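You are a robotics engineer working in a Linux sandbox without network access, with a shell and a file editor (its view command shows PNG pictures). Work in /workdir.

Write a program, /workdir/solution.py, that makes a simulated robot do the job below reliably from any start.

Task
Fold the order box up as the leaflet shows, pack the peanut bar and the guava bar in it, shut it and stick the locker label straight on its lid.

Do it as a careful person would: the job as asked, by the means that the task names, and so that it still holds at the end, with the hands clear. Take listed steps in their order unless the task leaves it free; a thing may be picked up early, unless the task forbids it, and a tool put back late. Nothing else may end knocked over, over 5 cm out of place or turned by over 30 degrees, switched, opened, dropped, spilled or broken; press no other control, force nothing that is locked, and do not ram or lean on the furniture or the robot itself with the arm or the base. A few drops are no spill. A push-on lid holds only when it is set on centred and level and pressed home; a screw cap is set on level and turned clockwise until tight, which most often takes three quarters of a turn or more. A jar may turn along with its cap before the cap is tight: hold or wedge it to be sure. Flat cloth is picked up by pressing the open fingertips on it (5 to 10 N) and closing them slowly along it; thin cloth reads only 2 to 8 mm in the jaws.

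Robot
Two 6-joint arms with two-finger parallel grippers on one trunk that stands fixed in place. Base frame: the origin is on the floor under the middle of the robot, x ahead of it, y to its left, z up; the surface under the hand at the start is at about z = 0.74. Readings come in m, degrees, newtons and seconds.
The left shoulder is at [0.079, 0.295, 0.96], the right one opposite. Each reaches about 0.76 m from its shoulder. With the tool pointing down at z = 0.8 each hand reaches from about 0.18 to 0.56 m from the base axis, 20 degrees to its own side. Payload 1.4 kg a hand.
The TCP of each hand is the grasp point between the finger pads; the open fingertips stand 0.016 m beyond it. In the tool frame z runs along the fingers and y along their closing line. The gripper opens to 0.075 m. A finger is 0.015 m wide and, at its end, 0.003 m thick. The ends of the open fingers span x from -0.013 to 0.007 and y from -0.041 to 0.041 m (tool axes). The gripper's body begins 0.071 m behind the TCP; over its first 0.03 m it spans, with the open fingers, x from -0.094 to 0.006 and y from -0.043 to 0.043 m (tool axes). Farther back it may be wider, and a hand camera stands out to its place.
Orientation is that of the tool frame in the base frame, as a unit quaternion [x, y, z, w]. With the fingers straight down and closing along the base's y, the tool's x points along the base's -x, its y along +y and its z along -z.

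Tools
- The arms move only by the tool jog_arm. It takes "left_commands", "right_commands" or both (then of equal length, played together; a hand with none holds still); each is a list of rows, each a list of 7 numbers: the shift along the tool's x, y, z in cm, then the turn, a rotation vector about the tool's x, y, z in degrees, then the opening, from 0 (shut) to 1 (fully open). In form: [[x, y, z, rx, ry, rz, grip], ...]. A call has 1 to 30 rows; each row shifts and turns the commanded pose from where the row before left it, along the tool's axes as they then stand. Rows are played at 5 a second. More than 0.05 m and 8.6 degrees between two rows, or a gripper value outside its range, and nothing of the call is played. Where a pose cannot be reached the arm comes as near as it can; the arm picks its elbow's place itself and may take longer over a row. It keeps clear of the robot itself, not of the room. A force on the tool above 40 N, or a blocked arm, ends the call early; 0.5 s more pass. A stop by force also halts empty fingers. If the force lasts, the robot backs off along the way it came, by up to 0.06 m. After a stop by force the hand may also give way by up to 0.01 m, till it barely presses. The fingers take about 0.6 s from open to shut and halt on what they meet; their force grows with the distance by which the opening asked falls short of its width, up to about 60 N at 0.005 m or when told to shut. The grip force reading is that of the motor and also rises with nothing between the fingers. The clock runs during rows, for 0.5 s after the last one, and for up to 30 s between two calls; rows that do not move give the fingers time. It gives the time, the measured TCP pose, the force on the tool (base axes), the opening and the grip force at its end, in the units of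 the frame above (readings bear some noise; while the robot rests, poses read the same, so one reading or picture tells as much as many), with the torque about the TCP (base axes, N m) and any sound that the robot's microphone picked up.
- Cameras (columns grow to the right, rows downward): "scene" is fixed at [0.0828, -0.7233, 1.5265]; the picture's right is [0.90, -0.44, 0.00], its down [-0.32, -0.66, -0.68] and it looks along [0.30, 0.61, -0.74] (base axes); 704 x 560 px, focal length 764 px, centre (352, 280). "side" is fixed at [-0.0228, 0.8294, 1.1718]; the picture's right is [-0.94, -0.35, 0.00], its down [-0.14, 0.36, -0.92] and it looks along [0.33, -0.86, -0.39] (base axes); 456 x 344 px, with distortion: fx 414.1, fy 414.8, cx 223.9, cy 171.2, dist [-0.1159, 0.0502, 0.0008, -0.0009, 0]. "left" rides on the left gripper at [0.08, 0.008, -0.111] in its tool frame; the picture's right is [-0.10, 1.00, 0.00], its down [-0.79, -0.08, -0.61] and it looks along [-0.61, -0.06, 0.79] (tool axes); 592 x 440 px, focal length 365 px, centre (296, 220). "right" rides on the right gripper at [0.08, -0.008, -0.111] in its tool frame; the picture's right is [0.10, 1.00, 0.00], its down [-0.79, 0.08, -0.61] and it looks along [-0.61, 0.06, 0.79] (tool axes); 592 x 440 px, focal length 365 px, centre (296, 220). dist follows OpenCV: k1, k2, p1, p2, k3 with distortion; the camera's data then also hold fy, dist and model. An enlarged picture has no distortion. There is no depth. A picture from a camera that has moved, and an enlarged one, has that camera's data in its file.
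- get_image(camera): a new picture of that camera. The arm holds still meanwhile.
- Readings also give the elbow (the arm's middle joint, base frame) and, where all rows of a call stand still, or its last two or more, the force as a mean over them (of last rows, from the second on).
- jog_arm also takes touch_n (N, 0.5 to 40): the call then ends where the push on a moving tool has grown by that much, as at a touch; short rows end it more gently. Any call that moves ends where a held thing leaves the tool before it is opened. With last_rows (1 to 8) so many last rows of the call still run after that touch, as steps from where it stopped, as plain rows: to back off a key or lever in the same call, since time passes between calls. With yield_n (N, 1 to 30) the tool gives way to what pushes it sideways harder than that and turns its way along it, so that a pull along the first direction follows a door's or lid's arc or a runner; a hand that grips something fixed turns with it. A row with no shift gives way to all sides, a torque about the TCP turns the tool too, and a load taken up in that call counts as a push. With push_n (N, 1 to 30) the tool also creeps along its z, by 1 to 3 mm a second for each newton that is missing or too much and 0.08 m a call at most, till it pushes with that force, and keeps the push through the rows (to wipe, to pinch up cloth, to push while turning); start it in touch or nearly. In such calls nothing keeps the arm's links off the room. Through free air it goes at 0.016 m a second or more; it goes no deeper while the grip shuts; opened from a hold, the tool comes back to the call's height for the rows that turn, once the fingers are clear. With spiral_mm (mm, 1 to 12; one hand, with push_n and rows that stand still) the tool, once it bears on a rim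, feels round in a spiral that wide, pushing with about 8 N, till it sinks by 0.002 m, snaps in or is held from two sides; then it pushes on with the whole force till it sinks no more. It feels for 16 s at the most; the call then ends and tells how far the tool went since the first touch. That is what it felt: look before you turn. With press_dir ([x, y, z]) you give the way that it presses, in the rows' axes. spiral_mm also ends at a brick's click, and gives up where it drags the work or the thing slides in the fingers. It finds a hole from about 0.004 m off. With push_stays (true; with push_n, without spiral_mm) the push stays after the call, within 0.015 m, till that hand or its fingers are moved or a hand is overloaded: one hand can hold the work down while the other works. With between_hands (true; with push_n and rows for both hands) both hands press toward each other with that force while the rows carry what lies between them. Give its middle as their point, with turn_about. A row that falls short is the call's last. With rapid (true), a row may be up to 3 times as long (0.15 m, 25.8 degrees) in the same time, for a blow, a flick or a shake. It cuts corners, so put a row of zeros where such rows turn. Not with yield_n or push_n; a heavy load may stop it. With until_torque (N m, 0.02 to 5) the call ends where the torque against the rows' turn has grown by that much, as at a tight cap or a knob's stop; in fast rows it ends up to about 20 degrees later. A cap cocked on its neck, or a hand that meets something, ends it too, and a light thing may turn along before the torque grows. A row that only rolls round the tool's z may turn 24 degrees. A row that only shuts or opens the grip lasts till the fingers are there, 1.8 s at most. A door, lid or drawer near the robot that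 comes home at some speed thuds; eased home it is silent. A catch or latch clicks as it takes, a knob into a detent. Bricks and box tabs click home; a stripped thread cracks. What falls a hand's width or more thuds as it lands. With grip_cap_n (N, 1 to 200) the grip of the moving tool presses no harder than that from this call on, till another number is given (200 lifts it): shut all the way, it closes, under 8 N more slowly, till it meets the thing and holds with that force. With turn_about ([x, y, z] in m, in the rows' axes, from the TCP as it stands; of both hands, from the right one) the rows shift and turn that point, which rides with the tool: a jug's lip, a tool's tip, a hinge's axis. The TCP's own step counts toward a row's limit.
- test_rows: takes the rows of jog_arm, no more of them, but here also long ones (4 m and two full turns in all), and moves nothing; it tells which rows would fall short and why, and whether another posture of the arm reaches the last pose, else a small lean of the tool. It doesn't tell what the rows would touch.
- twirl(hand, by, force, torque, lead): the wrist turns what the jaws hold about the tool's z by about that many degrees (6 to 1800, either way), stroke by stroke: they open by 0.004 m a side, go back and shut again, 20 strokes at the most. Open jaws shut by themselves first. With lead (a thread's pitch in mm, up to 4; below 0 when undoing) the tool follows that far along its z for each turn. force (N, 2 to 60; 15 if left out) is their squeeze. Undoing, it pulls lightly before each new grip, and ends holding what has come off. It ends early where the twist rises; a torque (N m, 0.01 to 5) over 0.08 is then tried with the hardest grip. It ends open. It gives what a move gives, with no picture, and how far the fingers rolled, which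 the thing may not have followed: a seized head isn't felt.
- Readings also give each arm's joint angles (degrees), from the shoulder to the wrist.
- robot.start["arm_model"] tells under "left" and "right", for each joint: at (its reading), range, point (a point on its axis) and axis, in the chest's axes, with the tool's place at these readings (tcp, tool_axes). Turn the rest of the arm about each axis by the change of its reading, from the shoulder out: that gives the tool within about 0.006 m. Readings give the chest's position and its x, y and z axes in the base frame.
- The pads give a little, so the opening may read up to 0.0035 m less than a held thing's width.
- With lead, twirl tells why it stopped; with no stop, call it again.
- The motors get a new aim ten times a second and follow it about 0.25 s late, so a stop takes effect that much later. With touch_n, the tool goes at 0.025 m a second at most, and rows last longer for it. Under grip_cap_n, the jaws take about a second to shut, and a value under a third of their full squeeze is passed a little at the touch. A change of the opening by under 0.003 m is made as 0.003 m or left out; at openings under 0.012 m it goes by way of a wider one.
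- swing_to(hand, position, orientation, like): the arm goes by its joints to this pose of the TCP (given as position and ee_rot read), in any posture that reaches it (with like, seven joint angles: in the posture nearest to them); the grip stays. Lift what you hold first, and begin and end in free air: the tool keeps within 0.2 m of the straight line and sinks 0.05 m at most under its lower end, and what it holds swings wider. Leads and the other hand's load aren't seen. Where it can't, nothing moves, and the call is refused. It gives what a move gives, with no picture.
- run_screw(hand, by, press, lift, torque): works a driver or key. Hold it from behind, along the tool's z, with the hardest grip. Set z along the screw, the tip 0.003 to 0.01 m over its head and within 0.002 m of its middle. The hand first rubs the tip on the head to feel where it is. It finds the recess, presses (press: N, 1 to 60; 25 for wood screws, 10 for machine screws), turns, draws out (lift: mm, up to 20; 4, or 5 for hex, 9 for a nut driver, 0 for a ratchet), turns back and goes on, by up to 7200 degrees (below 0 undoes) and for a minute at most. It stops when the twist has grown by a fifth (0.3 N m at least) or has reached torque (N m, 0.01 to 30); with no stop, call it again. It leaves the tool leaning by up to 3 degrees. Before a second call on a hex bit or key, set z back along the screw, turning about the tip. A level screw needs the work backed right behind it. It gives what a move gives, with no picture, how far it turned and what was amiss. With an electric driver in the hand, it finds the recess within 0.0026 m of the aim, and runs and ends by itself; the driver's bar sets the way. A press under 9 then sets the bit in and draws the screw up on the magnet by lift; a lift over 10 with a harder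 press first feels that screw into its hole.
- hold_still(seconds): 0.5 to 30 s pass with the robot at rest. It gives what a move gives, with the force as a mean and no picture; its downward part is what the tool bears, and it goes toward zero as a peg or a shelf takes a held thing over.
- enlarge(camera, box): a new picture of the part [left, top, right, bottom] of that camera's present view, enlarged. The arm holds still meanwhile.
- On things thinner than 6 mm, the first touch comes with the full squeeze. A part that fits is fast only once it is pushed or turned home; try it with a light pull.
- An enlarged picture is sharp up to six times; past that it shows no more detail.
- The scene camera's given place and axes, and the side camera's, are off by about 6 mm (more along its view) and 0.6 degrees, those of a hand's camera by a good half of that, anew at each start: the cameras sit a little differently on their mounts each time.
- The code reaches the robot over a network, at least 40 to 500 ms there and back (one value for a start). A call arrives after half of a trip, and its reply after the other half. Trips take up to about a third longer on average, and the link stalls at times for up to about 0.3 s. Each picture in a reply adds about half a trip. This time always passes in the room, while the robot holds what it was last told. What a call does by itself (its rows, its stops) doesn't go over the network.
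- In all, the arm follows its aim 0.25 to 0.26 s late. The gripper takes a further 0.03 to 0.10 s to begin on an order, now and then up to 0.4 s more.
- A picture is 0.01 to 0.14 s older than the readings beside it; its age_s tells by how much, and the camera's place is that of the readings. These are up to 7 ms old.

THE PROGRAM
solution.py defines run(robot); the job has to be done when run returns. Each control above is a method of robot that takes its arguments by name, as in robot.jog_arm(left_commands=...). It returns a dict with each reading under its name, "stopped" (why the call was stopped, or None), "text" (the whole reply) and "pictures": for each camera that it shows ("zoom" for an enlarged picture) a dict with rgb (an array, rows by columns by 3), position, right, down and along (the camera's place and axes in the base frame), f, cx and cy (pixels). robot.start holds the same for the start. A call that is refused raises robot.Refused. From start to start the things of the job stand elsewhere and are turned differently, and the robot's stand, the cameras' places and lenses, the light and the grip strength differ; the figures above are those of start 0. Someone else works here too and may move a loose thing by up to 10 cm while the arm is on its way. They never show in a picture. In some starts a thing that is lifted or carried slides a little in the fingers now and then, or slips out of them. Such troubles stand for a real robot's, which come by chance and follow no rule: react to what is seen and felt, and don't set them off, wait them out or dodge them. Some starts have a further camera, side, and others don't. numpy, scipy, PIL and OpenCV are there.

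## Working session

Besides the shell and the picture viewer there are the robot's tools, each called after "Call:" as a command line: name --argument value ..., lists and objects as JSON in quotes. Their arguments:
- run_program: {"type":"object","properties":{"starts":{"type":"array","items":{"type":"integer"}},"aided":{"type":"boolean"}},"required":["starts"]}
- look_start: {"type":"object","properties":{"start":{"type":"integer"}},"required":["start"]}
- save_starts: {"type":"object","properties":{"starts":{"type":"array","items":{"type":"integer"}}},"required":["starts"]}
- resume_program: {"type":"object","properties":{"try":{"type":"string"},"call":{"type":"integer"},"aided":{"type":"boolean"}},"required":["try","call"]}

Start 0 reads:
t: 0.0
left_position: [0.3245, 0.2237, 0.9842]
left_ee_rot: [0.002, 1.0, -0.005, -0.002]
left_force: [-0.1, 0.4, -0.2]
left_moment: [-0.02, -0.03, -0.01]
left_opening: 0.075
left_finger_force: 0.1
left_joint angles: [13.6, 10.0, 0.0, 92.8, 77.3, 89.3, 13.3]
left_elbow: [0.124, 0.2839, 1.2201]
right_position: [0.3082, -0.1237, 0.9525]
right_ee_rot: [-0.006, 1.0, 0.002, -0.002]
right_force: [-0.9, 0.3, -1.0]
right_moment: [0.03, 0.0, -0.01]
right_opening: 0.075
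right_finger_force: 0.2
right_joint angles: [31.1, 15.6, 0.0, 93.1, 71.4, 89.7, 30.3]
right_elbow: [0.1379, -0.253, 1.214]
chest position: [0.0001, 0.0, 0.96]
chest axes: [[1.0, -0.0002, 0.0], [0.0002, 1.0, 0.0], [0.0, 0.0, 1.0]]
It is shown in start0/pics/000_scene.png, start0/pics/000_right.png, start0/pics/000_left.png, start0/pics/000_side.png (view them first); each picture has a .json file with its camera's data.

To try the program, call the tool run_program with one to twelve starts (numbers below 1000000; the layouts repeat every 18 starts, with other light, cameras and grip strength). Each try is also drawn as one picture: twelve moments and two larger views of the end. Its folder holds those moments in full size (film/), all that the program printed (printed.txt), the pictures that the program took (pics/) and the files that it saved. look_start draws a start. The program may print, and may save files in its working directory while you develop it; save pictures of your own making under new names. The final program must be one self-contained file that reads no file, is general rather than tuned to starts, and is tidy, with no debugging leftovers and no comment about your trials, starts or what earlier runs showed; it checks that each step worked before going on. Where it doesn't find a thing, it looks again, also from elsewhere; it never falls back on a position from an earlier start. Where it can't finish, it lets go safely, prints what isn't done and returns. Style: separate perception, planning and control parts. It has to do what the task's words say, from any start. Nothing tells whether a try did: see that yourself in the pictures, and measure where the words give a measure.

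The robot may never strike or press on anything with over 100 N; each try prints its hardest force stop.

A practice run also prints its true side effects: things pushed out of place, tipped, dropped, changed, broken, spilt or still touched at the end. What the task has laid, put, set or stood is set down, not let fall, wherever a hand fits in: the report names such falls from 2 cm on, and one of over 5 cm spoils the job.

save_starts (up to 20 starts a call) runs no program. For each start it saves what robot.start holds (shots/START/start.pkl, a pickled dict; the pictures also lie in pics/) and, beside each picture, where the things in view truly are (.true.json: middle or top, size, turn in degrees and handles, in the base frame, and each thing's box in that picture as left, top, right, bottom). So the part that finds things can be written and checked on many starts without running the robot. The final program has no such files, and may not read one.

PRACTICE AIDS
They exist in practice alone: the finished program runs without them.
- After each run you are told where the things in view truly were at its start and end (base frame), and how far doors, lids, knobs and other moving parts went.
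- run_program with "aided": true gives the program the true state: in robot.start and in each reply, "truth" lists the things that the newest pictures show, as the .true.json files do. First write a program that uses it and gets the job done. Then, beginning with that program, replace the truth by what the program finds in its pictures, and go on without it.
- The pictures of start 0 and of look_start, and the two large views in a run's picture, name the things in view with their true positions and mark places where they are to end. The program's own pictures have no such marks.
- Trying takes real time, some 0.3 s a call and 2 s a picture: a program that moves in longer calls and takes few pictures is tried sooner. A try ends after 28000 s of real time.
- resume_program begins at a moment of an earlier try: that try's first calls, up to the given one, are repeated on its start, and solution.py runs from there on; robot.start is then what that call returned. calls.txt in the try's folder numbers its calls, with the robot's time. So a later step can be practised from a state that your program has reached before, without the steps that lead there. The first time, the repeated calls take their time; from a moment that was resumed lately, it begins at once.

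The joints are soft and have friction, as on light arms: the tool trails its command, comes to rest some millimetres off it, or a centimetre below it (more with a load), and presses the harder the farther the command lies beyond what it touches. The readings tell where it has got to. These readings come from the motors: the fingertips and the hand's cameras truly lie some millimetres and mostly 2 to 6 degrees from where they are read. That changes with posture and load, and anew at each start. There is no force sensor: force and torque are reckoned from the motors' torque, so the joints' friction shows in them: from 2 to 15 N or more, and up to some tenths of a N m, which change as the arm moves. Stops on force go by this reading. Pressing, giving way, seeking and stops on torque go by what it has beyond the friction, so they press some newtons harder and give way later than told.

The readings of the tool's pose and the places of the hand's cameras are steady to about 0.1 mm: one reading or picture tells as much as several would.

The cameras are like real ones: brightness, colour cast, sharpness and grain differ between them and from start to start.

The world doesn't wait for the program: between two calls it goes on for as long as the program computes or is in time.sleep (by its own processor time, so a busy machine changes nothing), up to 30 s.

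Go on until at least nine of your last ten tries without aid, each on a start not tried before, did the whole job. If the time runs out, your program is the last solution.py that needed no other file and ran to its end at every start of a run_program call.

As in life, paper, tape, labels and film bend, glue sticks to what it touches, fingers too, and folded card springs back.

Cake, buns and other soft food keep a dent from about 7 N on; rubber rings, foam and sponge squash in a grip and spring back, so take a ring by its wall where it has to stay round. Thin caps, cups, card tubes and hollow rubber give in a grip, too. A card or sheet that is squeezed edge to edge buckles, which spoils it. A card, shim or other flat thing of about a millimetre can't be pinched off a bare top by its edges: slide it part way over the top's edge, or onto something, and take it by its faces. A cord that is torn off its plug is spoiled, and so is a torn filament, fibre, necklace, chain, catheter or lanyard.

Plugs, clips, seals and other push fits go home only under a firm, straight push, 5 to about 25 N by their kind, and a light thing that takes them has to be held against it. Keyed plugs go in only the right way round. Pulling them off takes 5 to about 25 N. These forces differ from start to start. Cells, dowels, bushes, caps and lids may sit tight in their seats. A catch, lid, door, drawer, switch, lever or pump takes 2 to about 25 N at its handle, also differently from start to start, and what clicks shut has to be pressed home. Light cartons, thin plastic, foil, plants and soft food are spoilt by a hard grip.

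```bash
cd /workdir && ls -laR . | head -50 && for f in start0/pics/*.json; do echo $f; cat $f; echo; done; nproc; free -g; python3 -c "import cv2, scipy, numpy, sys; print(cv2.__version__, scipy.__version__, numpy.__version__, sys.version)"; pip list 2>/dev/null
```

```text
.:
total 16
drwxr-xr-x  4 agent agent 4096 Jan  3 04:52 .
drwxr-xr-x 22 root  root  4096 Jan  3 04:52 ..
drwxr-xr-x  2 agent agent 4096 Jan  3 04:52 pics
drwxr-xr-x  3 agent agent 4096 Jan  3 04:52 start0

./pics:
total 8
drwxr-xr-x 2 agent agent 4096 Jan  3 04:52 .
drwxr-xr-x 4 agent agent 4096 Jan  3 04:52 ..

./start0:
total 12
drwxr-xr-x 3 agent agent 4096 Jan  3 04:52 .
drwxr-xr-x 4 agent agent 4096 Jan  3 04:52 ..
drwxr-xr-x 2 agent agent 4096 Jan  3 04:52 pics

./start0/pics:
total 1628
drwxr-xr-x 2 agent agent   4096 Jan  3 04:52 .
drwxr-xr-x 3 agent agent   4096 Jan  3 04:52 ..
-rw-r--r-- 1 agent agent    197 Jan  1  1970 000_left.json
-rw-r--r-- 1 agent agent 399106 Jan  1  1970 000_left.png
-rw-r--r-- 1 agent agent    197 Jan  1  1970 000_right.json
-rw-r--r-- 1 agent agent 318392 Jan  1  1970 000_right.png
-rw-r--r-- 1 agent agent    198 Jan  1  1970 000_scene.json
-rw-r--r-- 1 agent agent 651305 Jan  1  1970 000_scene.png
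-rw-r--r-- 1 agent agent    279 Jan  1  1970 000_side.json
-rw-r--r-- 1 agent agent 265519 Jan  1  1970 000_side.png
start0/pics/000_left.json
{"position": [0.2452, 0.2337, 1.0942], "right": [0.1032, 0.9946, -0.0109], "down": [0.7888, -0.0751, 0.61], "along": [0.606, -0.0716, -0.7923], "f": 365.0, "cx": 296.0, "cy": 220.0, "age_s": 0.034}
start0/pics/000_right.json
{"position": [0.2278, -0.1336, 1.063], "right": [-0.1088, 0.994, 0.0041], "down": [0.7883, 0.0838, 0.6095], "along": [0.6056, 0.0696, -0.7928], "f": 365.0, "cx": 296.0, "cy": 220.0, "age_s": 0.022}
start0/pics/000_scene.json
{"position": [0.0828, -0.7233, 1.5265], "right": [0.8982, -0.4395, 0.0], "down": [-0.3239, -0.6619, -0.676], "along": [0.2971, 0.6072, -0.7369], "f": 763.6, "cx": 352.0, "cy": 280.0, "age_s": 0.051}
start0/pics/000_side.json
{"position": [-0.0228, 0.8294, 1.1718], "right": [-0.9353, -0.3538, 0.0], "down": [-0.1365, 0.3608, -0.9226], "along": [0.3264, -0.8629, -0.3857], "f": 414.1, "cx": 223.9, "cy": 171.2, "fy": 414.8, "dist": [-0.1159, 0.0502, 0.0008, -0.0009, 0], "model": "radial", "age_s": 0.052}
2
               total        used        free      shared  buff/cache   available
Mem:               3           0           3           0           0           3
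Swap:              0           0           0
4.12.0 1.16.1 2.3.5 3.13.15 (main, Aug  5 2026, 12:25:43) [GCC 15.3.0]
```

View /workdir/start0/pics/000_scene.png

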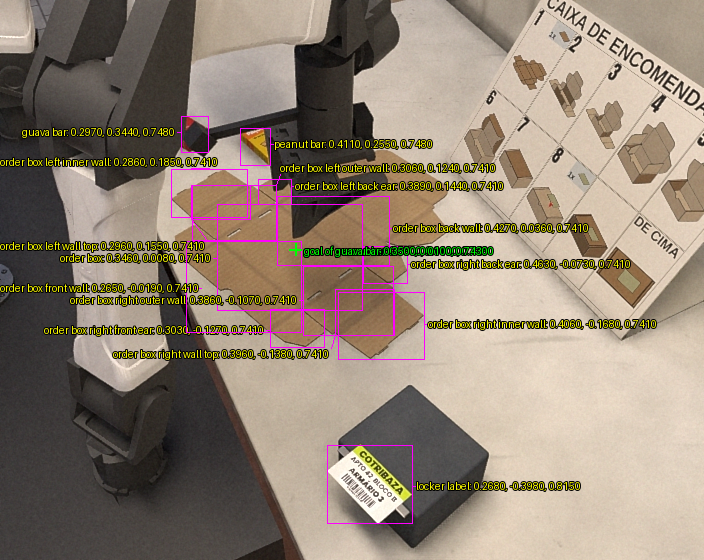

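View /workdir/start0/pics/000_right.png

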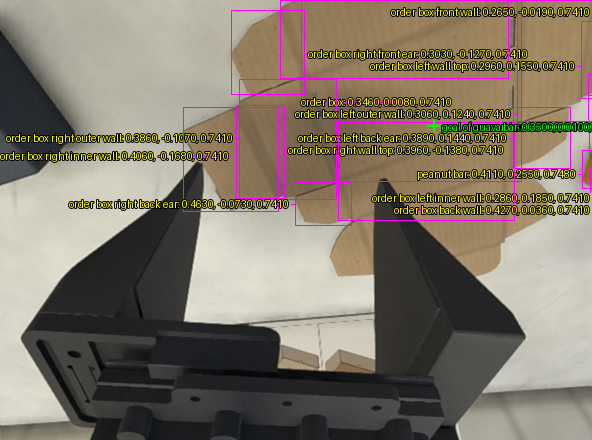

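View /workdir/start0/pics/000_left.png

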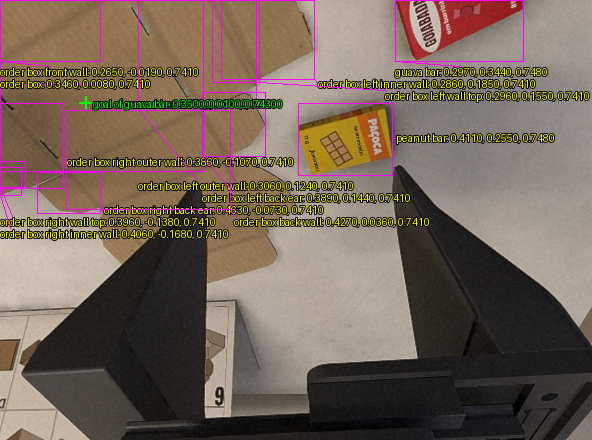

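View /workdir/start0/pics/000_side.png

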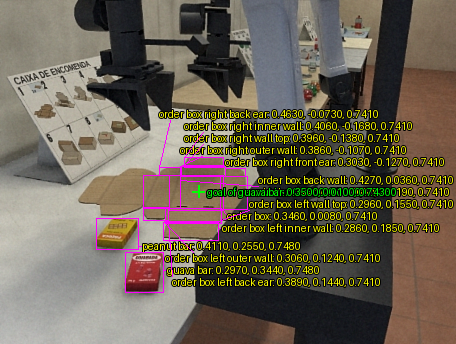

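Call:
save_starts --starts '[0,1,2,3,4,5,6,7,8,9,10,11,12,13,14,15,16,17]'

```text
shots/0: start.pkl, pics/000_scene.true.json, pics/000_right.true.json, pics/000_left.true.json, pics/000_side.true.json
shots/1: start.pkl, pics/000_scene.true.json, pics/000_right.true.json, pics/000_left.true.json, pics/000_side.true.json
shots/2: start.pkl, pics/000_scene.true.json, pics/000_right.true.json, pics/000_left.true.json, pics/000_side.true.json
shots/3: start.pkl, pics/000_scene.true.json, pics/000_right.true.json, pics/000_left.true.json, pics/000_side.true.json
shots/4: start.pkl, pics/000_scene.true.json, pics/000_right.true.json, pics/000_left.true.json, pics/000_side.true.json
shots/5: start.pkl, pics/000_scene.true.json, pics/000_right.true.json, pics/000_left.true.json, pics/000_side.true.json
shots/6: start.pkl, pics/000_scene.true.json, pics/000_right.true.json, pics/000_left.true.json, pics/000_side.true.json
shots/7: start.pkl, pics/000_scene.true.json, pics/000_right.true.json, pics/000_left.true.json, pics/000_side.true.json
shots/8: start.pkl, pics/000_scene.true.json, pics/000_right.true.json, pics/000_left.true.json, pics/000_side.true.json
shots/9: start.pkl, pics/000_scene.true.json, pics/000_right.true.json, pics/000_left.true.json, pics/000_side.true.json
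shots/10: start.pkl, pics/000_scene.true.json, pics/000_right.true.json, pics/000_left.true.json, pics/000_side.true.json
shots/11: start.pkl, pics/000_scene.true.json, pics/000_right.true.json, pics/000_left.true.json, pics/000_side.true.json
shots/12: start.pkl, pics/000_scene.true.json, pics/000_right.true.json, pics/000_left.true.json, pics/000_side.true.json
shots/13: start.pkl, pics/000_scene.true.json, pics/000_right.true.json, pics/000_left.true.json, pics/000_side.true.json
shots/14: start.pkl, pics/000_scene.true.json, pics/000_right.true.json, pics/000_left.true.json, pics/000_side.true.json
shots/15: start.pkl, pics/000_scene.true.json, pics/000_right.true.json, pics/000_left.true.json, pics/000_side.true.json
shots/16: start.pkl, pics/000_scene.true.json, pics/000_right.true.json, pics/000_left.true.json, pics/000_side.true.json
shots/17: start.pkl, pics/000_scene.true.json, pics/000_right.true.json, pics/000_left.true.json, pics/000_side.true.json
```

```bash
cd /workdir && ls shots/0 shots/0/pics && cat shots/0/pics/000_scene.true.json; python3 -c "
import pickle
d=pickle.load(open('shots/0/start.pkl','rb'))
for k,v in d.items():
    if k=='pictures':
        for c,p in v.items(): print(c,{a:(b.shape if hasattr(b,'shape') and b.ndim>1 else b) for a,b in p.items()})
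    else: print(k,repr(v))
"
```

```text
shots/0:
pics
start.pkl

shots/0/pics:
000_left.json
000_left.png
000_left.true.json
000_right.json
000_right.png
000_right.true.json
000_scene.json
000_scene.png
000_scene.true.json
000_side.json
000_side.png
000_side.true.json
{"time_s": 0.0, "things": [{"name": "order box", "centre": [0.346, 0.008, 0.741], "size": [0.186, 0.113, 0.003], "yaw": -71.0, "tilt": 0, "foot_top_z": [0.74, 0.743], "box": [217, 204, 362, 310]}, {"name": "peanut bar", "centre": [0.411, 0.255, 0.748], "size": [0.052, 0.085, 0.017], "yaw": 12.0, "tilt": 0, "foot_top_z": [0.74, 0.757], "box": [240, 128, 270, 165]}, {"name": "order box inside", "top": [0.35, 0.01, 0.743], "size": [0.142, 0.086], "yaw": -71.0}, {"name": "guava bar", "centre": [0.297, 0.344, 0.748], "size": [0.052, 0.085, 0.017], "yaw": -157.0, "tilt": 0, "foot_top_z": [0.74, 0.757], "box": [181, 116, 208, 152]}, {"name": "locker label", "centre": [0.268, -0.398, 0.815], "size": [0.076, 0.046, 0.0], "yaw": -74.0, "tilt": 0, "foot_top_z": [0.815, 0.816], "box": [327, 445, 412, 523]}, {"name": "order box right front ear", "centre": [0.303, -0.127, 0.741], "handles": [[0.313, -0.145, 0.741]], "moves": "turns", "axis": [-0.95, -0.32, 0.0], "pivot": [0.293, -0.105, 0.741], "now": -0.0, "shut_open": [90.0, 0.0], "box": [270, 309, 324, 347]}, {"name": "order box right outer wall", "centre": [0.386, -0.107, 0.741], "moves": "turns", "axis": [-0.95, -0.32, 0.0], "pivot": [0.376, -0.08, 0.741], "now": -0.0, "shut_open": [90.0, 0.0], "box": [303, 266, 393, 335]}, {"name": "order box right wall top", "centre": [0.396, -0.138, 0.741], "moves": "turns", "axis": [-0.95, -0.32, 0.0], "pivot": [0.395, -0.135, 0.741], "now": 0.0, "shut_open": [90.0, 0.0], "box": [335, 289, 394, 335]}, {"name": "order box front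 wall", "centre": [0.265, -0.019, 0.741], "moves": "turns", "axis": [-0.32, 0.95, 0.0], "pivot": [0.293, -0.01, 0.741], "now": 0.0, "shut_open": [90.0, 0.0], "box": [186, 241, 301, 332]}, {"name": "order box right inner wall", "centre": [0.406, -0.168, 0.741], "handles": [[0.413, -0.188, 0.741]], "moves": "turns", "axis": [-0.95, -0.32, 0.0], "pivot": [0.397, -0.141, 0.741], "now": 0.0, "shut_open": [90.0, 0.0], "box": [338, 292, 424, 359]}, {"name": "order box left inner wall", "centre": [0.286, 0.185, 0.741], "handles": [[0.279, 0.205, 0.741]], "moves": "turns", "axis": [0.95, 0.32, 0.0], "pivot": [0.295, 0.158, 0.741], "now": 0.0, "shut_open": [90.0, 0.0], "box": [171, 169, 247, 217]}, {"name": "order box left wall top", "centre": [0.296, 0.155, 0.741], "moves": "turns", "axis": [0.95, 0.32, 0.0], "pivot": [0.297, 0.152, 0.741], "now": 0.0, "shut_open": [90.0, 0.0], "box": [191, 185, 250, 219]}, {"name": "order box left outer wall", "centre": [0.306, 0.124, 0.741], "moves": "turns", "axis": [0.95, 0.32, 0.0], "pivot": [0.316, 0.097, 0.741], "now": -0.0, "shut_open": [90.0, 0.0], "box": [192, 185, 276, 240]}, {"name": "order box left back ear", "centre": [0.389, 0.144, 0.741], "handles": [[0.378, 0.162, 0.741]], "moves": "turns", "axis": [0.95, 0.32, 0.0], "pivot": [0.399, 0.121, 0.741], "now": 0.0, "shut_open": [90.0, 0.0], "box": [258, 179, 291, 204]}, {"name": "order box right back ear", "centre": [0.463, -0.073, 0.741], "handles": [[0.465, -0.093, 0.741]], "moves": "turns", "axis": [-0.95, -0.32, 0.0], "pivot": [0.457, -0.049, 0.741], "now": 0.0, "shut_open": [90.0, 0.0], "box": [363, 246, 407, 283]}, {"name": "order box back wall", "centre": [0.427, 0.036, 0.741], "moves": "turns", "axis": [0.32, -0.95, 0.0], "pivot": [0.399, 0.027, 0.741], "now": -0.0, "shut_open":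 [90.0, 0.0], "box": [277, 196, 389, 265]}]}stopped None
text 't: 0.0\nleft_position: [0.3245, 0.2237, 0.9842]\nleft_ee_rot: [0.002, 1.0, -0.005, -0.002]\nleft_force: [-0.1, 0.4, -0.2]\nleft_moment: [-0.02, -0.03, -0.01]\nleft_opening: 0.075\nleft_finger_force: 0.1\nleft_joint angles: [13.6, 10.0, 0.0, 92.8, 77.3, 89.3, 13.3]\nleft_elbow: [0.124, 0.2839, 1.2201]\nright_position: [0.3082, -0.1237, 0.9525]\nright_ee_rot: [-0.006, 1.0, 0.002, -0.002]\nright_force: [-0.9, 0.3, -1.0]\nright_moment: [0.03, 0.0, -0.01]\nright_opening: 0.075\nright_finger_force: 0.2\nright_joint angles: [31.1, 15.6, 0.0, 93.1, 71.4, 89.7, 30.3]\nright_elbow: [0.1379, -0.253, 1.214]\nchest position: [0.0001, 0.0, 0.96]\nchest axes: [[1.0, -0.0002, 0.0], [0.0002, 1.0, 0.0], [0.0, 0.0, 1.0]]'
t 0.0
left_position [0.3245, 0.2237, 0.9842]
left_ee_rot [0.002, 1.0, -0.005, -0.002]
left_force [-0.1, 0.4, -0.2]
left_moment [-0.02, -0.03, -0.01]
left_opening 0.075
left_finger_force 0.1
left_joint angles [13.6, 10.0, 0.0, 92.8, 77.3, 89.3, 13.3]
left_elbow [0.124, 0.2839, 1.2201]
right_position [0.3082, -0.1237, 0.9525]
right_ee_rot [-0.006, 1.0, 0.002, -0.002]
right_force [-0.9, 0.3, -1.0]
right_moment [0.03, 0.0, -0.01]
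right_opening 0.075
right_finger_force 0.2
right_joint angles [31.1, 15.6, 0.0, 93.1, 71.4, 89.7, 30.3]
right_elbow [0.1379, -0.253, 1.214]
chest position [0.0001, 0.0, 0.96]
chest axes [[1.0, -0.0002, 0.0], [0.0002, 1.0, 0.0], [0.0, 0.0, 1.0]]
scene {'position': array([ 0.0828, -0.7233,  1.5265]), 'right': array([ 0.8982, -0.4395,  0.    ]), 'down': array([-0.3239, -0.6619, -0.676 ]), 'along': array([ 0.2971,  0.6072, -0.7369]), 'f': 763.6, 'cx': 352.0, 'cy': 280.0, 'age_s': 0.051, 'rgb': (560, 704, 3)}
right {'position': array([ 0.2278, -0.1336,  1.063 ]), 'right': array([-0.1088,  0.994 ,  0.0041]), 'down': array([0.7883, 0.0838, 0.6095]), 'along': array([ 0.6056,  0.0696, -0.7928]), 'f': 365.0, 'cx': 296.0, 'cy': 220.0, 'age_s': 0.022, 'rgb': (440, 592, 3)}
left {'position': array([0.2452, 0.2337, 1.0942]), 'right': array([ 0.1032,  0.9946, -0.0109]), 'down': array([ 0.7888, -0.0751,  0.61  ]), 'along': array([ 0.606 , -0.0716, -0.7923]), 'f': 365.0, 'cx': 296.0, 'cy': 220.0, 'age_s': 0.034, 'rgb': (440, 592, 3)}
side {'position': array([-0.0228,  0.8294,  1.1718]), 'right': array([-0.9353, -0.3538,  0.    ]), 'down': array([-0.1365,  0.3608, -0.9226]), 'along': array([ 0.3264, -0.8629, -0.3857]), 'f': 414.1, 'cx': 223.9, 'cy': 171.2, 'fy': 414.8, 'dist': array([-0.1159,  0.0502,  0.0008, -0.0009,  0.    ]), 'model': 'radial', 'age_s': 0.052, 'rgb': (344, 456, 3)}
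arm_model {'left': {'at': [13.58, 10.0, 0.0, 92.75, 77.32, 89.34, 13.34], 'range': [[-148.0, 173.0], [-88.0, 118.0], [0.0, 0.0], [2.0, 175.0], [-88.0, 88.0], [2.0, 178.0], [-118.0, 118.0]], 'point': [[0.06, 0.3, -0.0409], [0.0794, 0.2953, 0.0], [0.0794, 0.2953, 0.0], [0.124, 0.2845, 0.26], [0.3691, 0.2253, 0.2644], [0.4074, 0.2161, 0.1904], [0.3689, 0.225, 0.1551]], 'axis': [[0.0, 0.0, -1.0], [0.2348, 0.972, 0.0], [0.0, 0.0, 0.0], [0.2348, 0.972, 0.0], [0.2348, 0.972, 0.0], [0.972, -0.2348, -0.0013], [0.004, 0.0109, 0.9999]], 'slides': [False, False, False, False, False, False, False], 'tcp': [0.3244, 0.2237, 0.0243], 'tool_axes': [[-1.0, 0.0041, 0.0039], [0.0041, 0.9999, -0.011], [-0.004, -0.0109, -0.9999]]}, 'right': {'at': [31.06, 15.57, 0.0, 93.15, 71.39, 89.71, 30.32], 'range': [[-148.0, 173.0], [-88.0, 118.0], [0.0, 0.0], [2.0, 175.0], [-88.0, 88.0], [2.0, 178.0], [-118.0, 118.0]], 'point': [[0.06, -0.3, -0.0409], [0.0771, -0.2897, 0.0], [0.0771, -0.2897, 0.0], [0.1378, -0.2531, 0.2543], [0.3531, -0.1234, 0.2325], [0.3868, -0.1031, 0.1584], [0.3528, -0.1234, 0.1232]], 'axis': [[0.0, 0.0, 1.0], [-0.516, 0.8566, 0.0], [0.0, 0.0, 0.0], [-0.516, 0.8566, 0.0], [-0.516, 0.8566, 0.0], [-0.8566, -0.516, 0.0019], [-0.0042, 0.0033, -1.0]], 'slides': [False, False, False, False, False, False, False], 'tcp': [0.3083, -0.1235, -0.0076], 'tool_axes': [[-0.9999, -0.0129, 0.0042], [-0.0129, 0.9999, 0.0034], [-0.0042, 0.0033, -1.0]]}}
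```

```bash
cd /workdir && mkdir -p tmp && python3 -c "
import cv2, numpy as np
ims=[cv2.imread(f'shots/{i}/pics/000_scene.png') for i in range(18)]
print([i.shape for i in ims])
for k in range(3):
    sub=ims[6*k:6*k+6]
    cv2.imwrite(f'tmp/m{k}.png',np.vstack([np.hstack(sub[:3]),np.hstack(sub[3:])]))
"
```

```text
[(560, 704, 3), (560, 704, 3), (560, 704, 3), (560, 704, 3), (560, 704, 3), (560, 704, 3), (560, 704, 3), (560, 704, 3), (560, 704, 3), (560, 704, 3), (560, 704, 3), (560, 704, 3), (560, 704, 3), (560, 704, 3), (560, 704, 3), (560, 704, 3), (560, 704, 3), (560, 704, 3)]
```

View /workdir/tmp/m0.png

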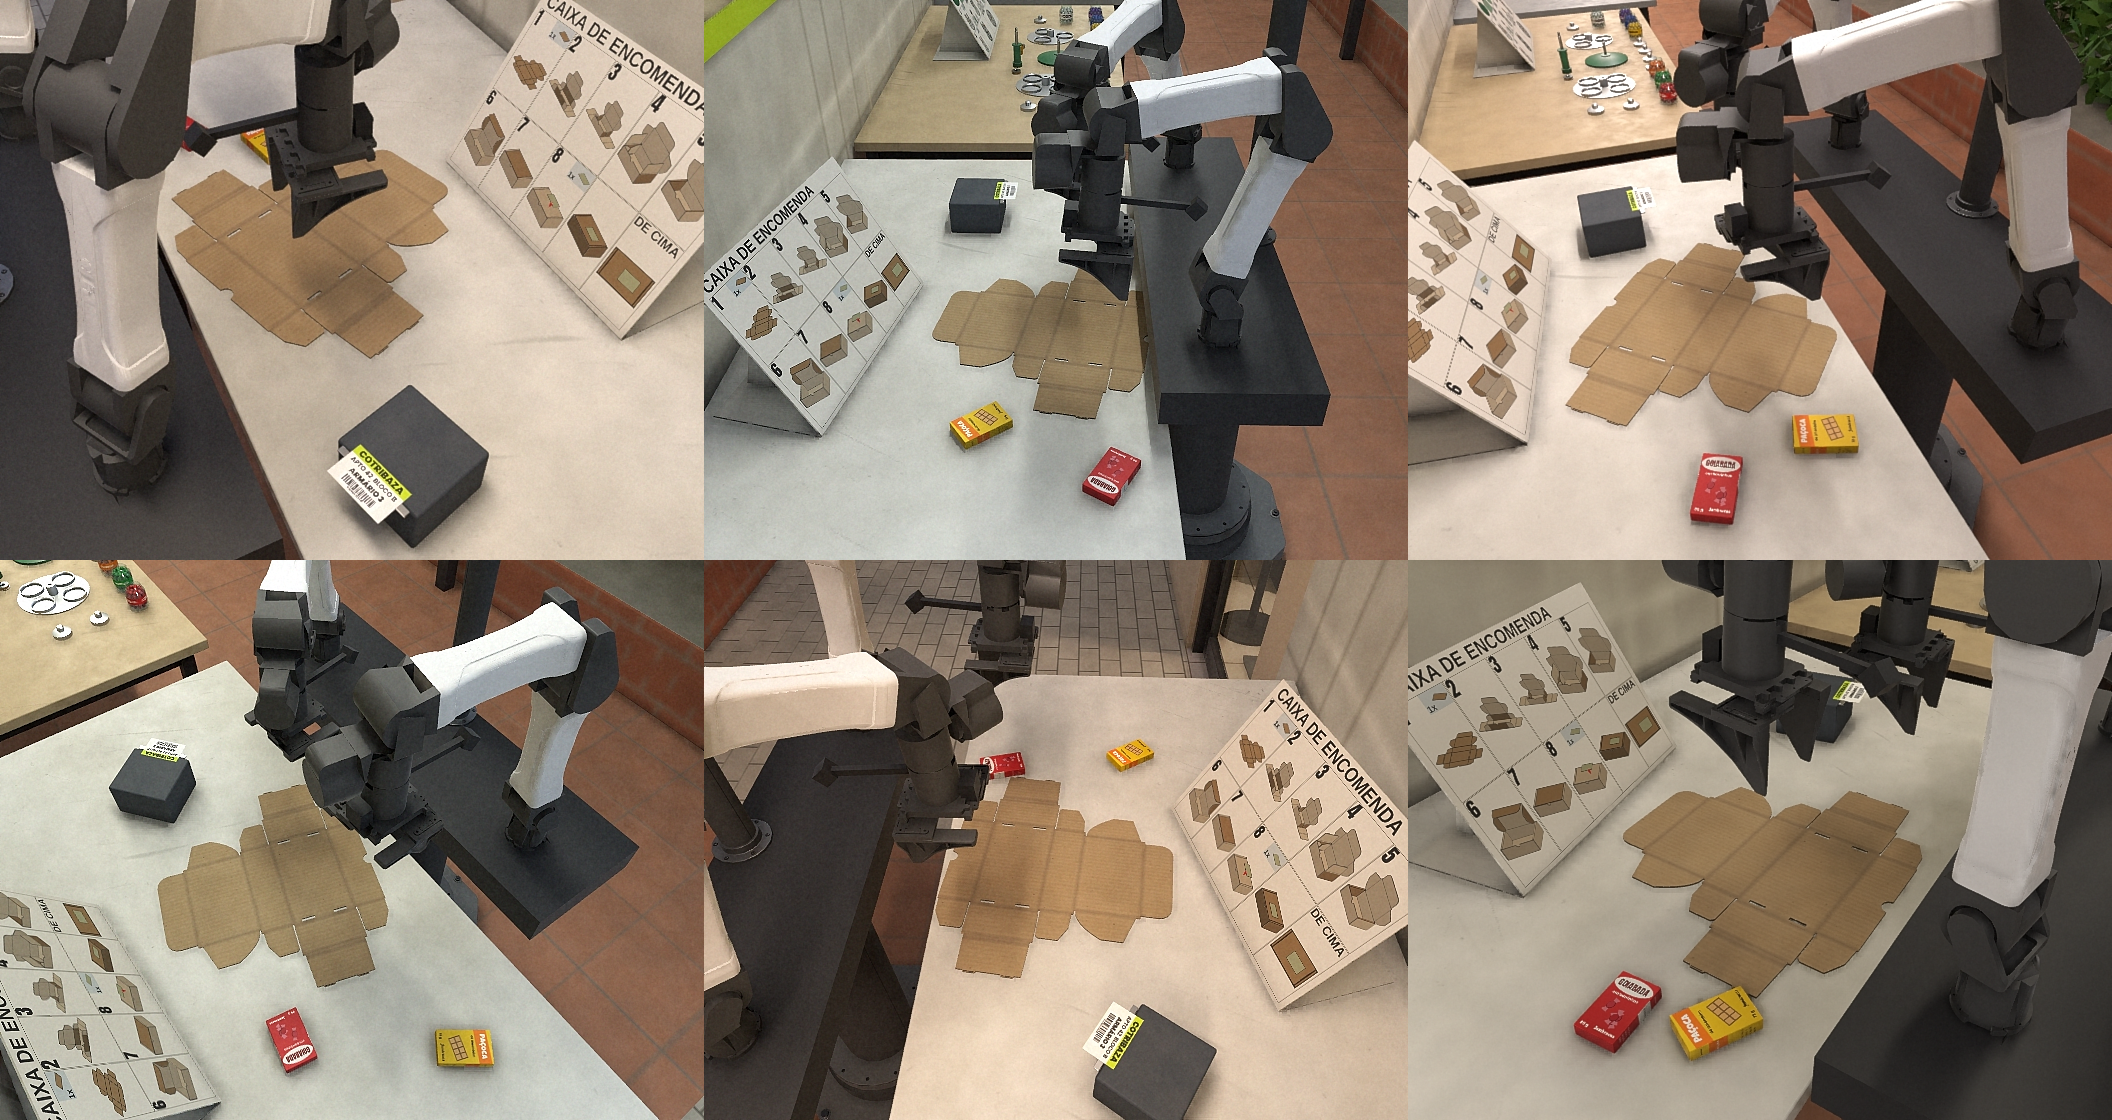

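View /workdir/tmp/m1.png

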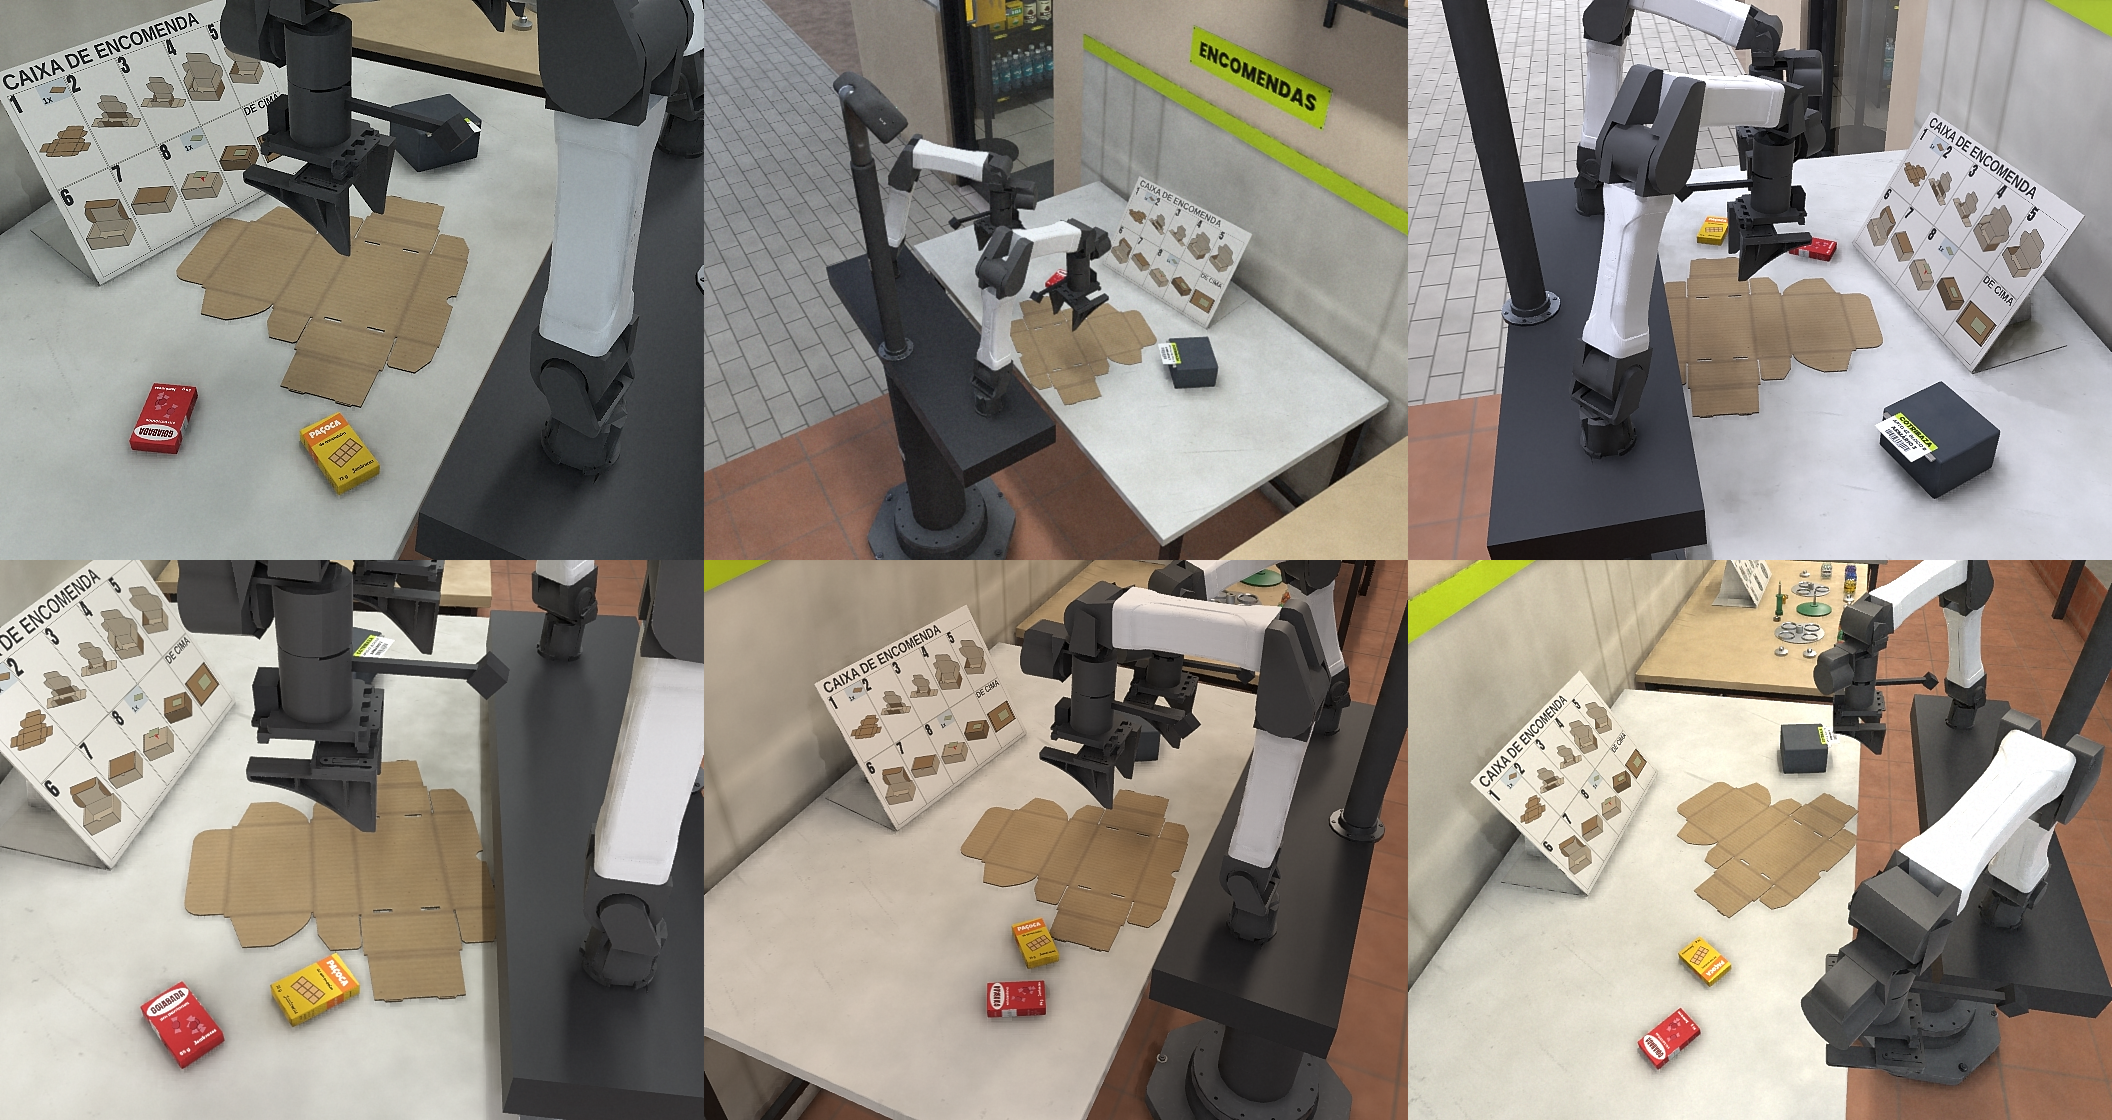

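```bash
cd /workdir && python3 -c "
import json,glob,pickle
for i in range(18):
    T={}
    for f in glob.glob(f'shots/{i}/pics/*.true.json'):
        for t in json.load(open(f))['things']: T[t['name']]=t
    d=pickle.load(open(f'shots/{i}/start.pkl','rb'))
    print(i, list(d['pictures']), d['chest position'], d['pictures']['scene']['position'])
    for n,t in T.items():
        if 'moves' not in t: print('    ',n,t.get('centre',t.get('top')),t['size'],t['yaw'])
names=set()
for f in glob.glob(f'shots/*/pics/*.true.json'):
    for t in json.load(open(f))['things']: names.add(t['name'])
print(names)
"
```

```text
0 ['scene', 'right', 'left', 'side'] [0.0001, 0.0, 0.96] [ 0.0828 -0.7233  1.5265]
     order box [0.346, 0.008, 0.741] [0.186, 0.113, 0.003] -71.0
     peanut bar [0.411, 0.255, 0.748] [0.052, 0.085, 0.017] 12.0
     order box inside [0.35, 0.01, 0.743] [0.142, 0.086] -71.0
     guava bar [0.297, 0.344, 0.748] [0.052, 0.085, 0.017] -157.0
     locker label [0.268, -0.398, 0.815] [0.076, 0.046, 0.0] -74.0
1 ['scene', 'right', 'left', 'side'] [-0.0002, 0.0001, 0.9599] [0.2882 1.2556 1.6391]
     order box [0.265, 0.152, 0.741] [0.186, 0.113, 0.003] -100.0
     peanut bar [0.433, 0.394, 0.748] [0.052, 0.085, 0.017] -55.0
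     order box inside [0.269, 0.151, 0.743] [0.142, 0.086] -100.0
     guava bar [0.231, 0.493, 0.748] [0.052, 0.085, 0.017] -31.0
     locker label [0.44, -0.245, 0.815] [0.076, 0.046, 0.0] -91.0
2 ['scene', 'right', 'left', 'side'] [0.0001, 0.0, 0.96] [0.5792 0.726  1.4197]
     order box [0.505, -0.015, 0.741] [0.186, 0.113, 0.003] 50.0
     peanut bar [0.351, 0.287, 0.748] [0.052, 0.085, 0.017] -108.0
     order box inside [0.502, -0.013, 0.743] [0.142, 0.086] 50.0
     guava bar [0.509, 0.317, 0.748] [0.052, 0.085, 0.017] 155.0
     locker label [0.495, -0.291, 0.815] [0.076, 0.046, 0.0] -90.0
3 ['scene', 'right', 'left', 'side'] [-0.0, 0.0001, 0.9601] [0.6496 0.5927 1.677 ]
     order box [0.367, 0.088, 0.741] [0.186, 0.113, 0.003] -108.0
     peanut bar [0.354, 0.493, 0.748] [0.052, 0.085, 0.017] 53.0
     order box inside [0.371, 0.087, 0.743] [0.142, 0.086] -108.0
     guava bar [0.563, 0.324, 0.748] [0.052, 0.085, 0.017] -10.0
     locker label [0.464, -0.288, 0.815] [0.076, 0.046, 0.0] -52.0
4 ['scene', 'right', 'left', 'side'] [-0.0, -0.0001, 0.9601] [ 0.4614 -0.5593  1.5444]
     order box [0.365, 0.065, 0.741] [0.186, 0.113, 0.003] -96.0
     peanut bar [0.58, 0.353, 0.748] [0.052, 0.085, 0.017] 123.0
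     order box inside [0.369, 0.064, 0.743] [0.142, 0.086] -96.0
     guava bar [0.319, 0.309, 0.748] [0.052, 0.085, 0.017] 105.0
     locker label [0.524, -0.265, 0.815] [0.076, 0.046, 0.0] -123.0
5 ['scene', 'right', 'left', 'side'] [0.0001, -0.0001, 0.9601] [0.0066 0.7488 1.3476]
     order box [0.343, 0.112, 0.741] [0.186, 0.113, 0.003] -90.0
     peanut bar [0.304, 0.381, 0.748] [0.052, 0.085, 0.017] -28.0
     order box inside [0.347, 0.112, 0.743] [0.142, 0.086] -90.0
     guava bar [0.4, 0.425, 0.748] [0.052, 0.085, 0.017] -176.0
     locker label [0.49, -0.283, 0.815] [0.076, 0.046, 0.0] -78.0
6 ['scene', 'right', 'left', 'side'] [-0.0001, -0.0001, 0.9599] [0.0541 0.7648 1.4241]
     order box [0.383, 0.064, 0.741] [0.186, 0.113, 0.003] -81.0
     peanut bar [0.291, 0.34, 0.748] [0.052, 0.085, 0.017] -121.0
     order box inside [0.386, 0.065, 0.743] [0.142, 0.086] -81.0
     guava bar [0.489, 0.389, 0.748] [0.052, 0.085, 0.017] 20.0
     locker label [0.399, -0.27, 0.815] [0.076, 0.046, 0.0] -128.0
     label feeder [0.446, -0.307, 0.777] [0.12, 0.118, 0.075] -128.0
7 ['scene', 'right', 'left', 'side'] [-0.0001, 0.0, 0.96] [-0.4758 -1.4265  2.2407]
     order box [0.375, -0.113, 0.741] [0.186, 0.113, 0.003] -105.0
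     peanut bar [0.368, 0.25, 0.748] [0.052, 0.085, 0.017] 167.0
     order box inside [0.379, -0.114, 0.743] [0.142, 0.086] -105.0
     guava bar [0.535, 0.125, 0.748] [0.052, 0.085, 0.017] -66.0
     locker label [0.565, -0.361, 0.815] [0.076, 0.046, 0.0] -119.0
8 ['scene', 'right', 'left', 'side'] [-0.0001, 0.0001, 0.9598] [ 0.1117 -1.0091  1.5797]
     order box [0.255, 0.04, 0.741] [0.186, 0.113, 0.003] -97.0
     peanut bar [0.293, 0.349, 0.748] [0.052, 0.085, 0.017] -24.0
     order box inside [0.259, 0.039, 0.743] [0.142, 0.086] -97.0
     guava bar [0.476, 0.243, 0.748] [0.052, 0.085, 0.017] 57.0
     locker label [0.448, -0.336, 0.815] [0.076, 0.046, 0.0] -70.0
9 ['scene', 'right', 'left', 'side'] [0.0001, -0.0, 0.96] [0.2532 0.7359 1.4077]
     order box [0.279, 0.074, 0.741] [0.186, 0.113, 0.003] -80.0
     peanut bar [0.357, 0.291, 0.748] [0.052, 0.085, 0.017] 128.0
     order box inside [0.283, 0.074, 0.743] [0.142, 0.086] -80.0
     guava bar [0.491, 0.35, 0.748] [0.052, 0.085, 0.017] -134.0
     locker label [0.355, -0.359, 0.815] [0.076, 0.046, 0.0] -107.0
10 ['scene', 'right', 'left', 'side'] [0.0, -0.0, 0.9601] [0.0046 1.1189 1.6486]
     order box [0.33, 0.119, 0.741] [0.186, 0.113, 0.003] -85.0
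     peanut bar [0.372, 0.364, 0.748] [0.052, 0.085, 0.017] -136.0
     order box inside [0.334, 0.12, 0.743] [0.142, 0.086] -85.0
     guava bar [0.349, 0.477, 0.748] [0.052, 0.085, 0.017] -62.0
     locker label [0.383, -0.28, 0.815] [0.076, 0.046, 0.0] -60.0
11 ['scene', 'right', 'left', 'side'] [0.0002, -0.0002, 0.9599] [0.3683 0.8988 1.542 ]
     order box [0.448, 0.087, 0.741] [0.186, 0.113, 0.003] -124.0
     peanut bar [0.548, 0.399, 0.748] [0.052, 0.085, 0.017] 54.0
     order box inside [0.452, 0.085, 0.743] [0.142, 0.086] -124.0
     guava bar [0.569, 0.546, 0.748] [0.052, 0.085, 0.017] -37.0
     locker label [0.376, -0.263, 0.815] [0.076, 0.046, 0.0] -78.0
     label feeder [0.435, -0.251, 0.777] [0.12, 0.118, 0.075] -78.0
12 ['scene', 'right', 'left', 'side'] [0.0001, 0.0002, 0.9601] [0.3274 1.0867 1.6821]
     order box [0.401, 0.138, 0.741] [0.186, 0.113, 0.003] -79.0
     peanut bar [0.453, 0.428, 0.748] [0.052, 0.085, 0.017] 72.0
     order box inside [0.405, 0.139, 0.743] [0.142, 0.086] -79.0
     guava bar [0.572, 0.396, 0.748] [0.052, 0.085, 0.017] 25.0
     locker label [0.559, -0.233, 0.815] [0.076, 0.046, 0.0] -71.0
13 ['scene', 'right', 'left', 'side'] [0.0001, 0.0001, 0.9598] [ 0.6743 -0.7073  1.5139]
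     order box [0.394, -0.121, 0.741] [0.186, 0.113, 0.003] -113.0
     peanut bar [0.315, 0.206, 0.748] [0.052, 0.085, 0.017] -56.0
     order box inside [0.398, -0.123, 0.743] [0.142, 0.086] -113.0
     guava bar [0.545, 0.093, 0.748] [0.052, 0.085, 0.017] -110.0
     locker label [0.522, -0.417, 0.815] [0.076, 0.046, 0.0] -103.0
14 ['scene', 'right', 'left', 'side'] [-0.0001, 0.0001, 0.96] [ 0.4839 -0.6944  1.3981]
     order box [0.407, 0.168, 0.741] [0.186, 0.113, 0.003] -121.0
     peanut bar [0.453, 0.456, 0.748] [0.052, 0.085, 0.017] 148.0
     order box inside [0.41, 0.166, 0.743] [0.142, 0.086] -121.0
     guava bar [0.662, 0.25, 0.748] [0.052, 0.085, 0.017] 70.0
     locker label [0.542, -0.297, 0.815] [0.076, 0.046, 0.0] -110.0
15 ['scene', 'right', 'left', 'side'] [-0.0001, 0.0, 0.96] [0.1442 1.4371 1.771 ]
     order box [0.449, 0.084, 0.741] [0.186, 0.113, 0.003] -97.0
     peanut bar [0.443, 0.366, 0.748] [0.052, 0.085, 0.017] -177.0
     order box inside [0.453, 0.084, 0.743] [0.142, 0.086] -97.0
     guava bar [0.641, 0.304, 0.748] [0.052, 0.085, 0.017] 1.0
     locker label [0.603, -0.264, 0.815] [0.076, 0.046, 0.0] -92.0
16 ['scene', 'right', 'left', 'side'] [0.0001, 0.0, 0.9599] [0.311  0.8239 1.8402]
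     order box [0.251, 0.02, 0.741] [0.186, 0.113, 0.003] -64.0
     peanut bar [0.29, 0.287, 0.748] [0.052, 0.085, 0.017] -146.0
     order box inside [0.254, 0.021, 0.743] [0.142, 0.086] -64.0
     guava bar [0.431, 0.333, 0.748] [0.052, 0.085, 0.017] -130.0
     locker label [0.474, -0.346, 0.815] [0.076, 0.046, 0.0] -51.0
17 ['scene', 'right', 'left', 'side'] [0.0001, 0.0002, 0.9599] [-0.2819  1.2048  2.0138]
     order box [0.329, 0.022, 0.741] [0.186, 0.113, 0.003] -93.0
     peanut bar [0.217, 0.393, 0.748] [0.052, 0.085, 0.017] 100.0
     order box inside [0.333, 0.022, 0.743] [0.142, 0.086] -93.0
     guava bar [0.435, 0.34, 0.748] [0.052, 0.085, 0.017] 19.0
     locker label [0.405, -0.236, 0.815] [0.076, 0.046, 0.0] -94.0
{'order box right inner wall', 'order box left lid wing', 'order box front wall', 'peanut bar', 'order box right outer wall', 'locker label', 'order box lid', 'order box inside', 'label feeder', 'order box right wall top', 'order box left wall top', 'order box left outer wall', 'guava bar', 'order box left front ear', 'order box right lid wing', 'order box left inner wall', 'order box right back ear', 'order box left back ear', 'order box tuck flap', 'order box right front ear', 'order box back wall', 'order box'}
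```

```bash
cd /workdir && cat > solution.py <<'EOF'
import numpy as np, json, pickle
def run(robot):
    print(json.dumps(robot.start.get('truth'),indent=0))
    print([a for a in dir(robot) if not a.startswith('_')])
    for box in [[0,40,150,200],[70,30,220,150],[160,10,290,120],[40,160,190,280],[150,100,300,220]]:
        r=robot.enlarge(camera='scene',box=box)
    print({k:v for k,v in r.items() if k not in('pictures',)})
    r=robot.get_image(camera='left')
    print({k:v for k,v in r.items() if k not in('pictures',)})
    r=robot.jog_arm(left_commands=[[0,4,0,0,0,0,1]]*6,right_commands=[[0,-4,0,0,0,0,1]]*6)
    print({k:v for k,v in r.items() if k not in('pictures',)}, list(r['pictures']))
    r=robot.enlarge(camera='scene',box=[170,170,490,420])
    r=robot.enlarge(camera='scene',box=[200,80,340,200])
    r=robot.enlarge(camera='scene',box=[370,80,500,190])
    r=robot.test_rows(left_commands=[[0,4,0,0,0,0,1],[-60,0,0,0,0,0,1]])
    print({k:v for k,v in r.items() if k not in('pictures',)}, list(r['pictures']))
    r=robot.hold_still(seconds=0.5)
    print({k:v for k,v in r.items() if k not in('pictures',)}, list(r['pictures']))
EOF
```

```text
(no output)
```

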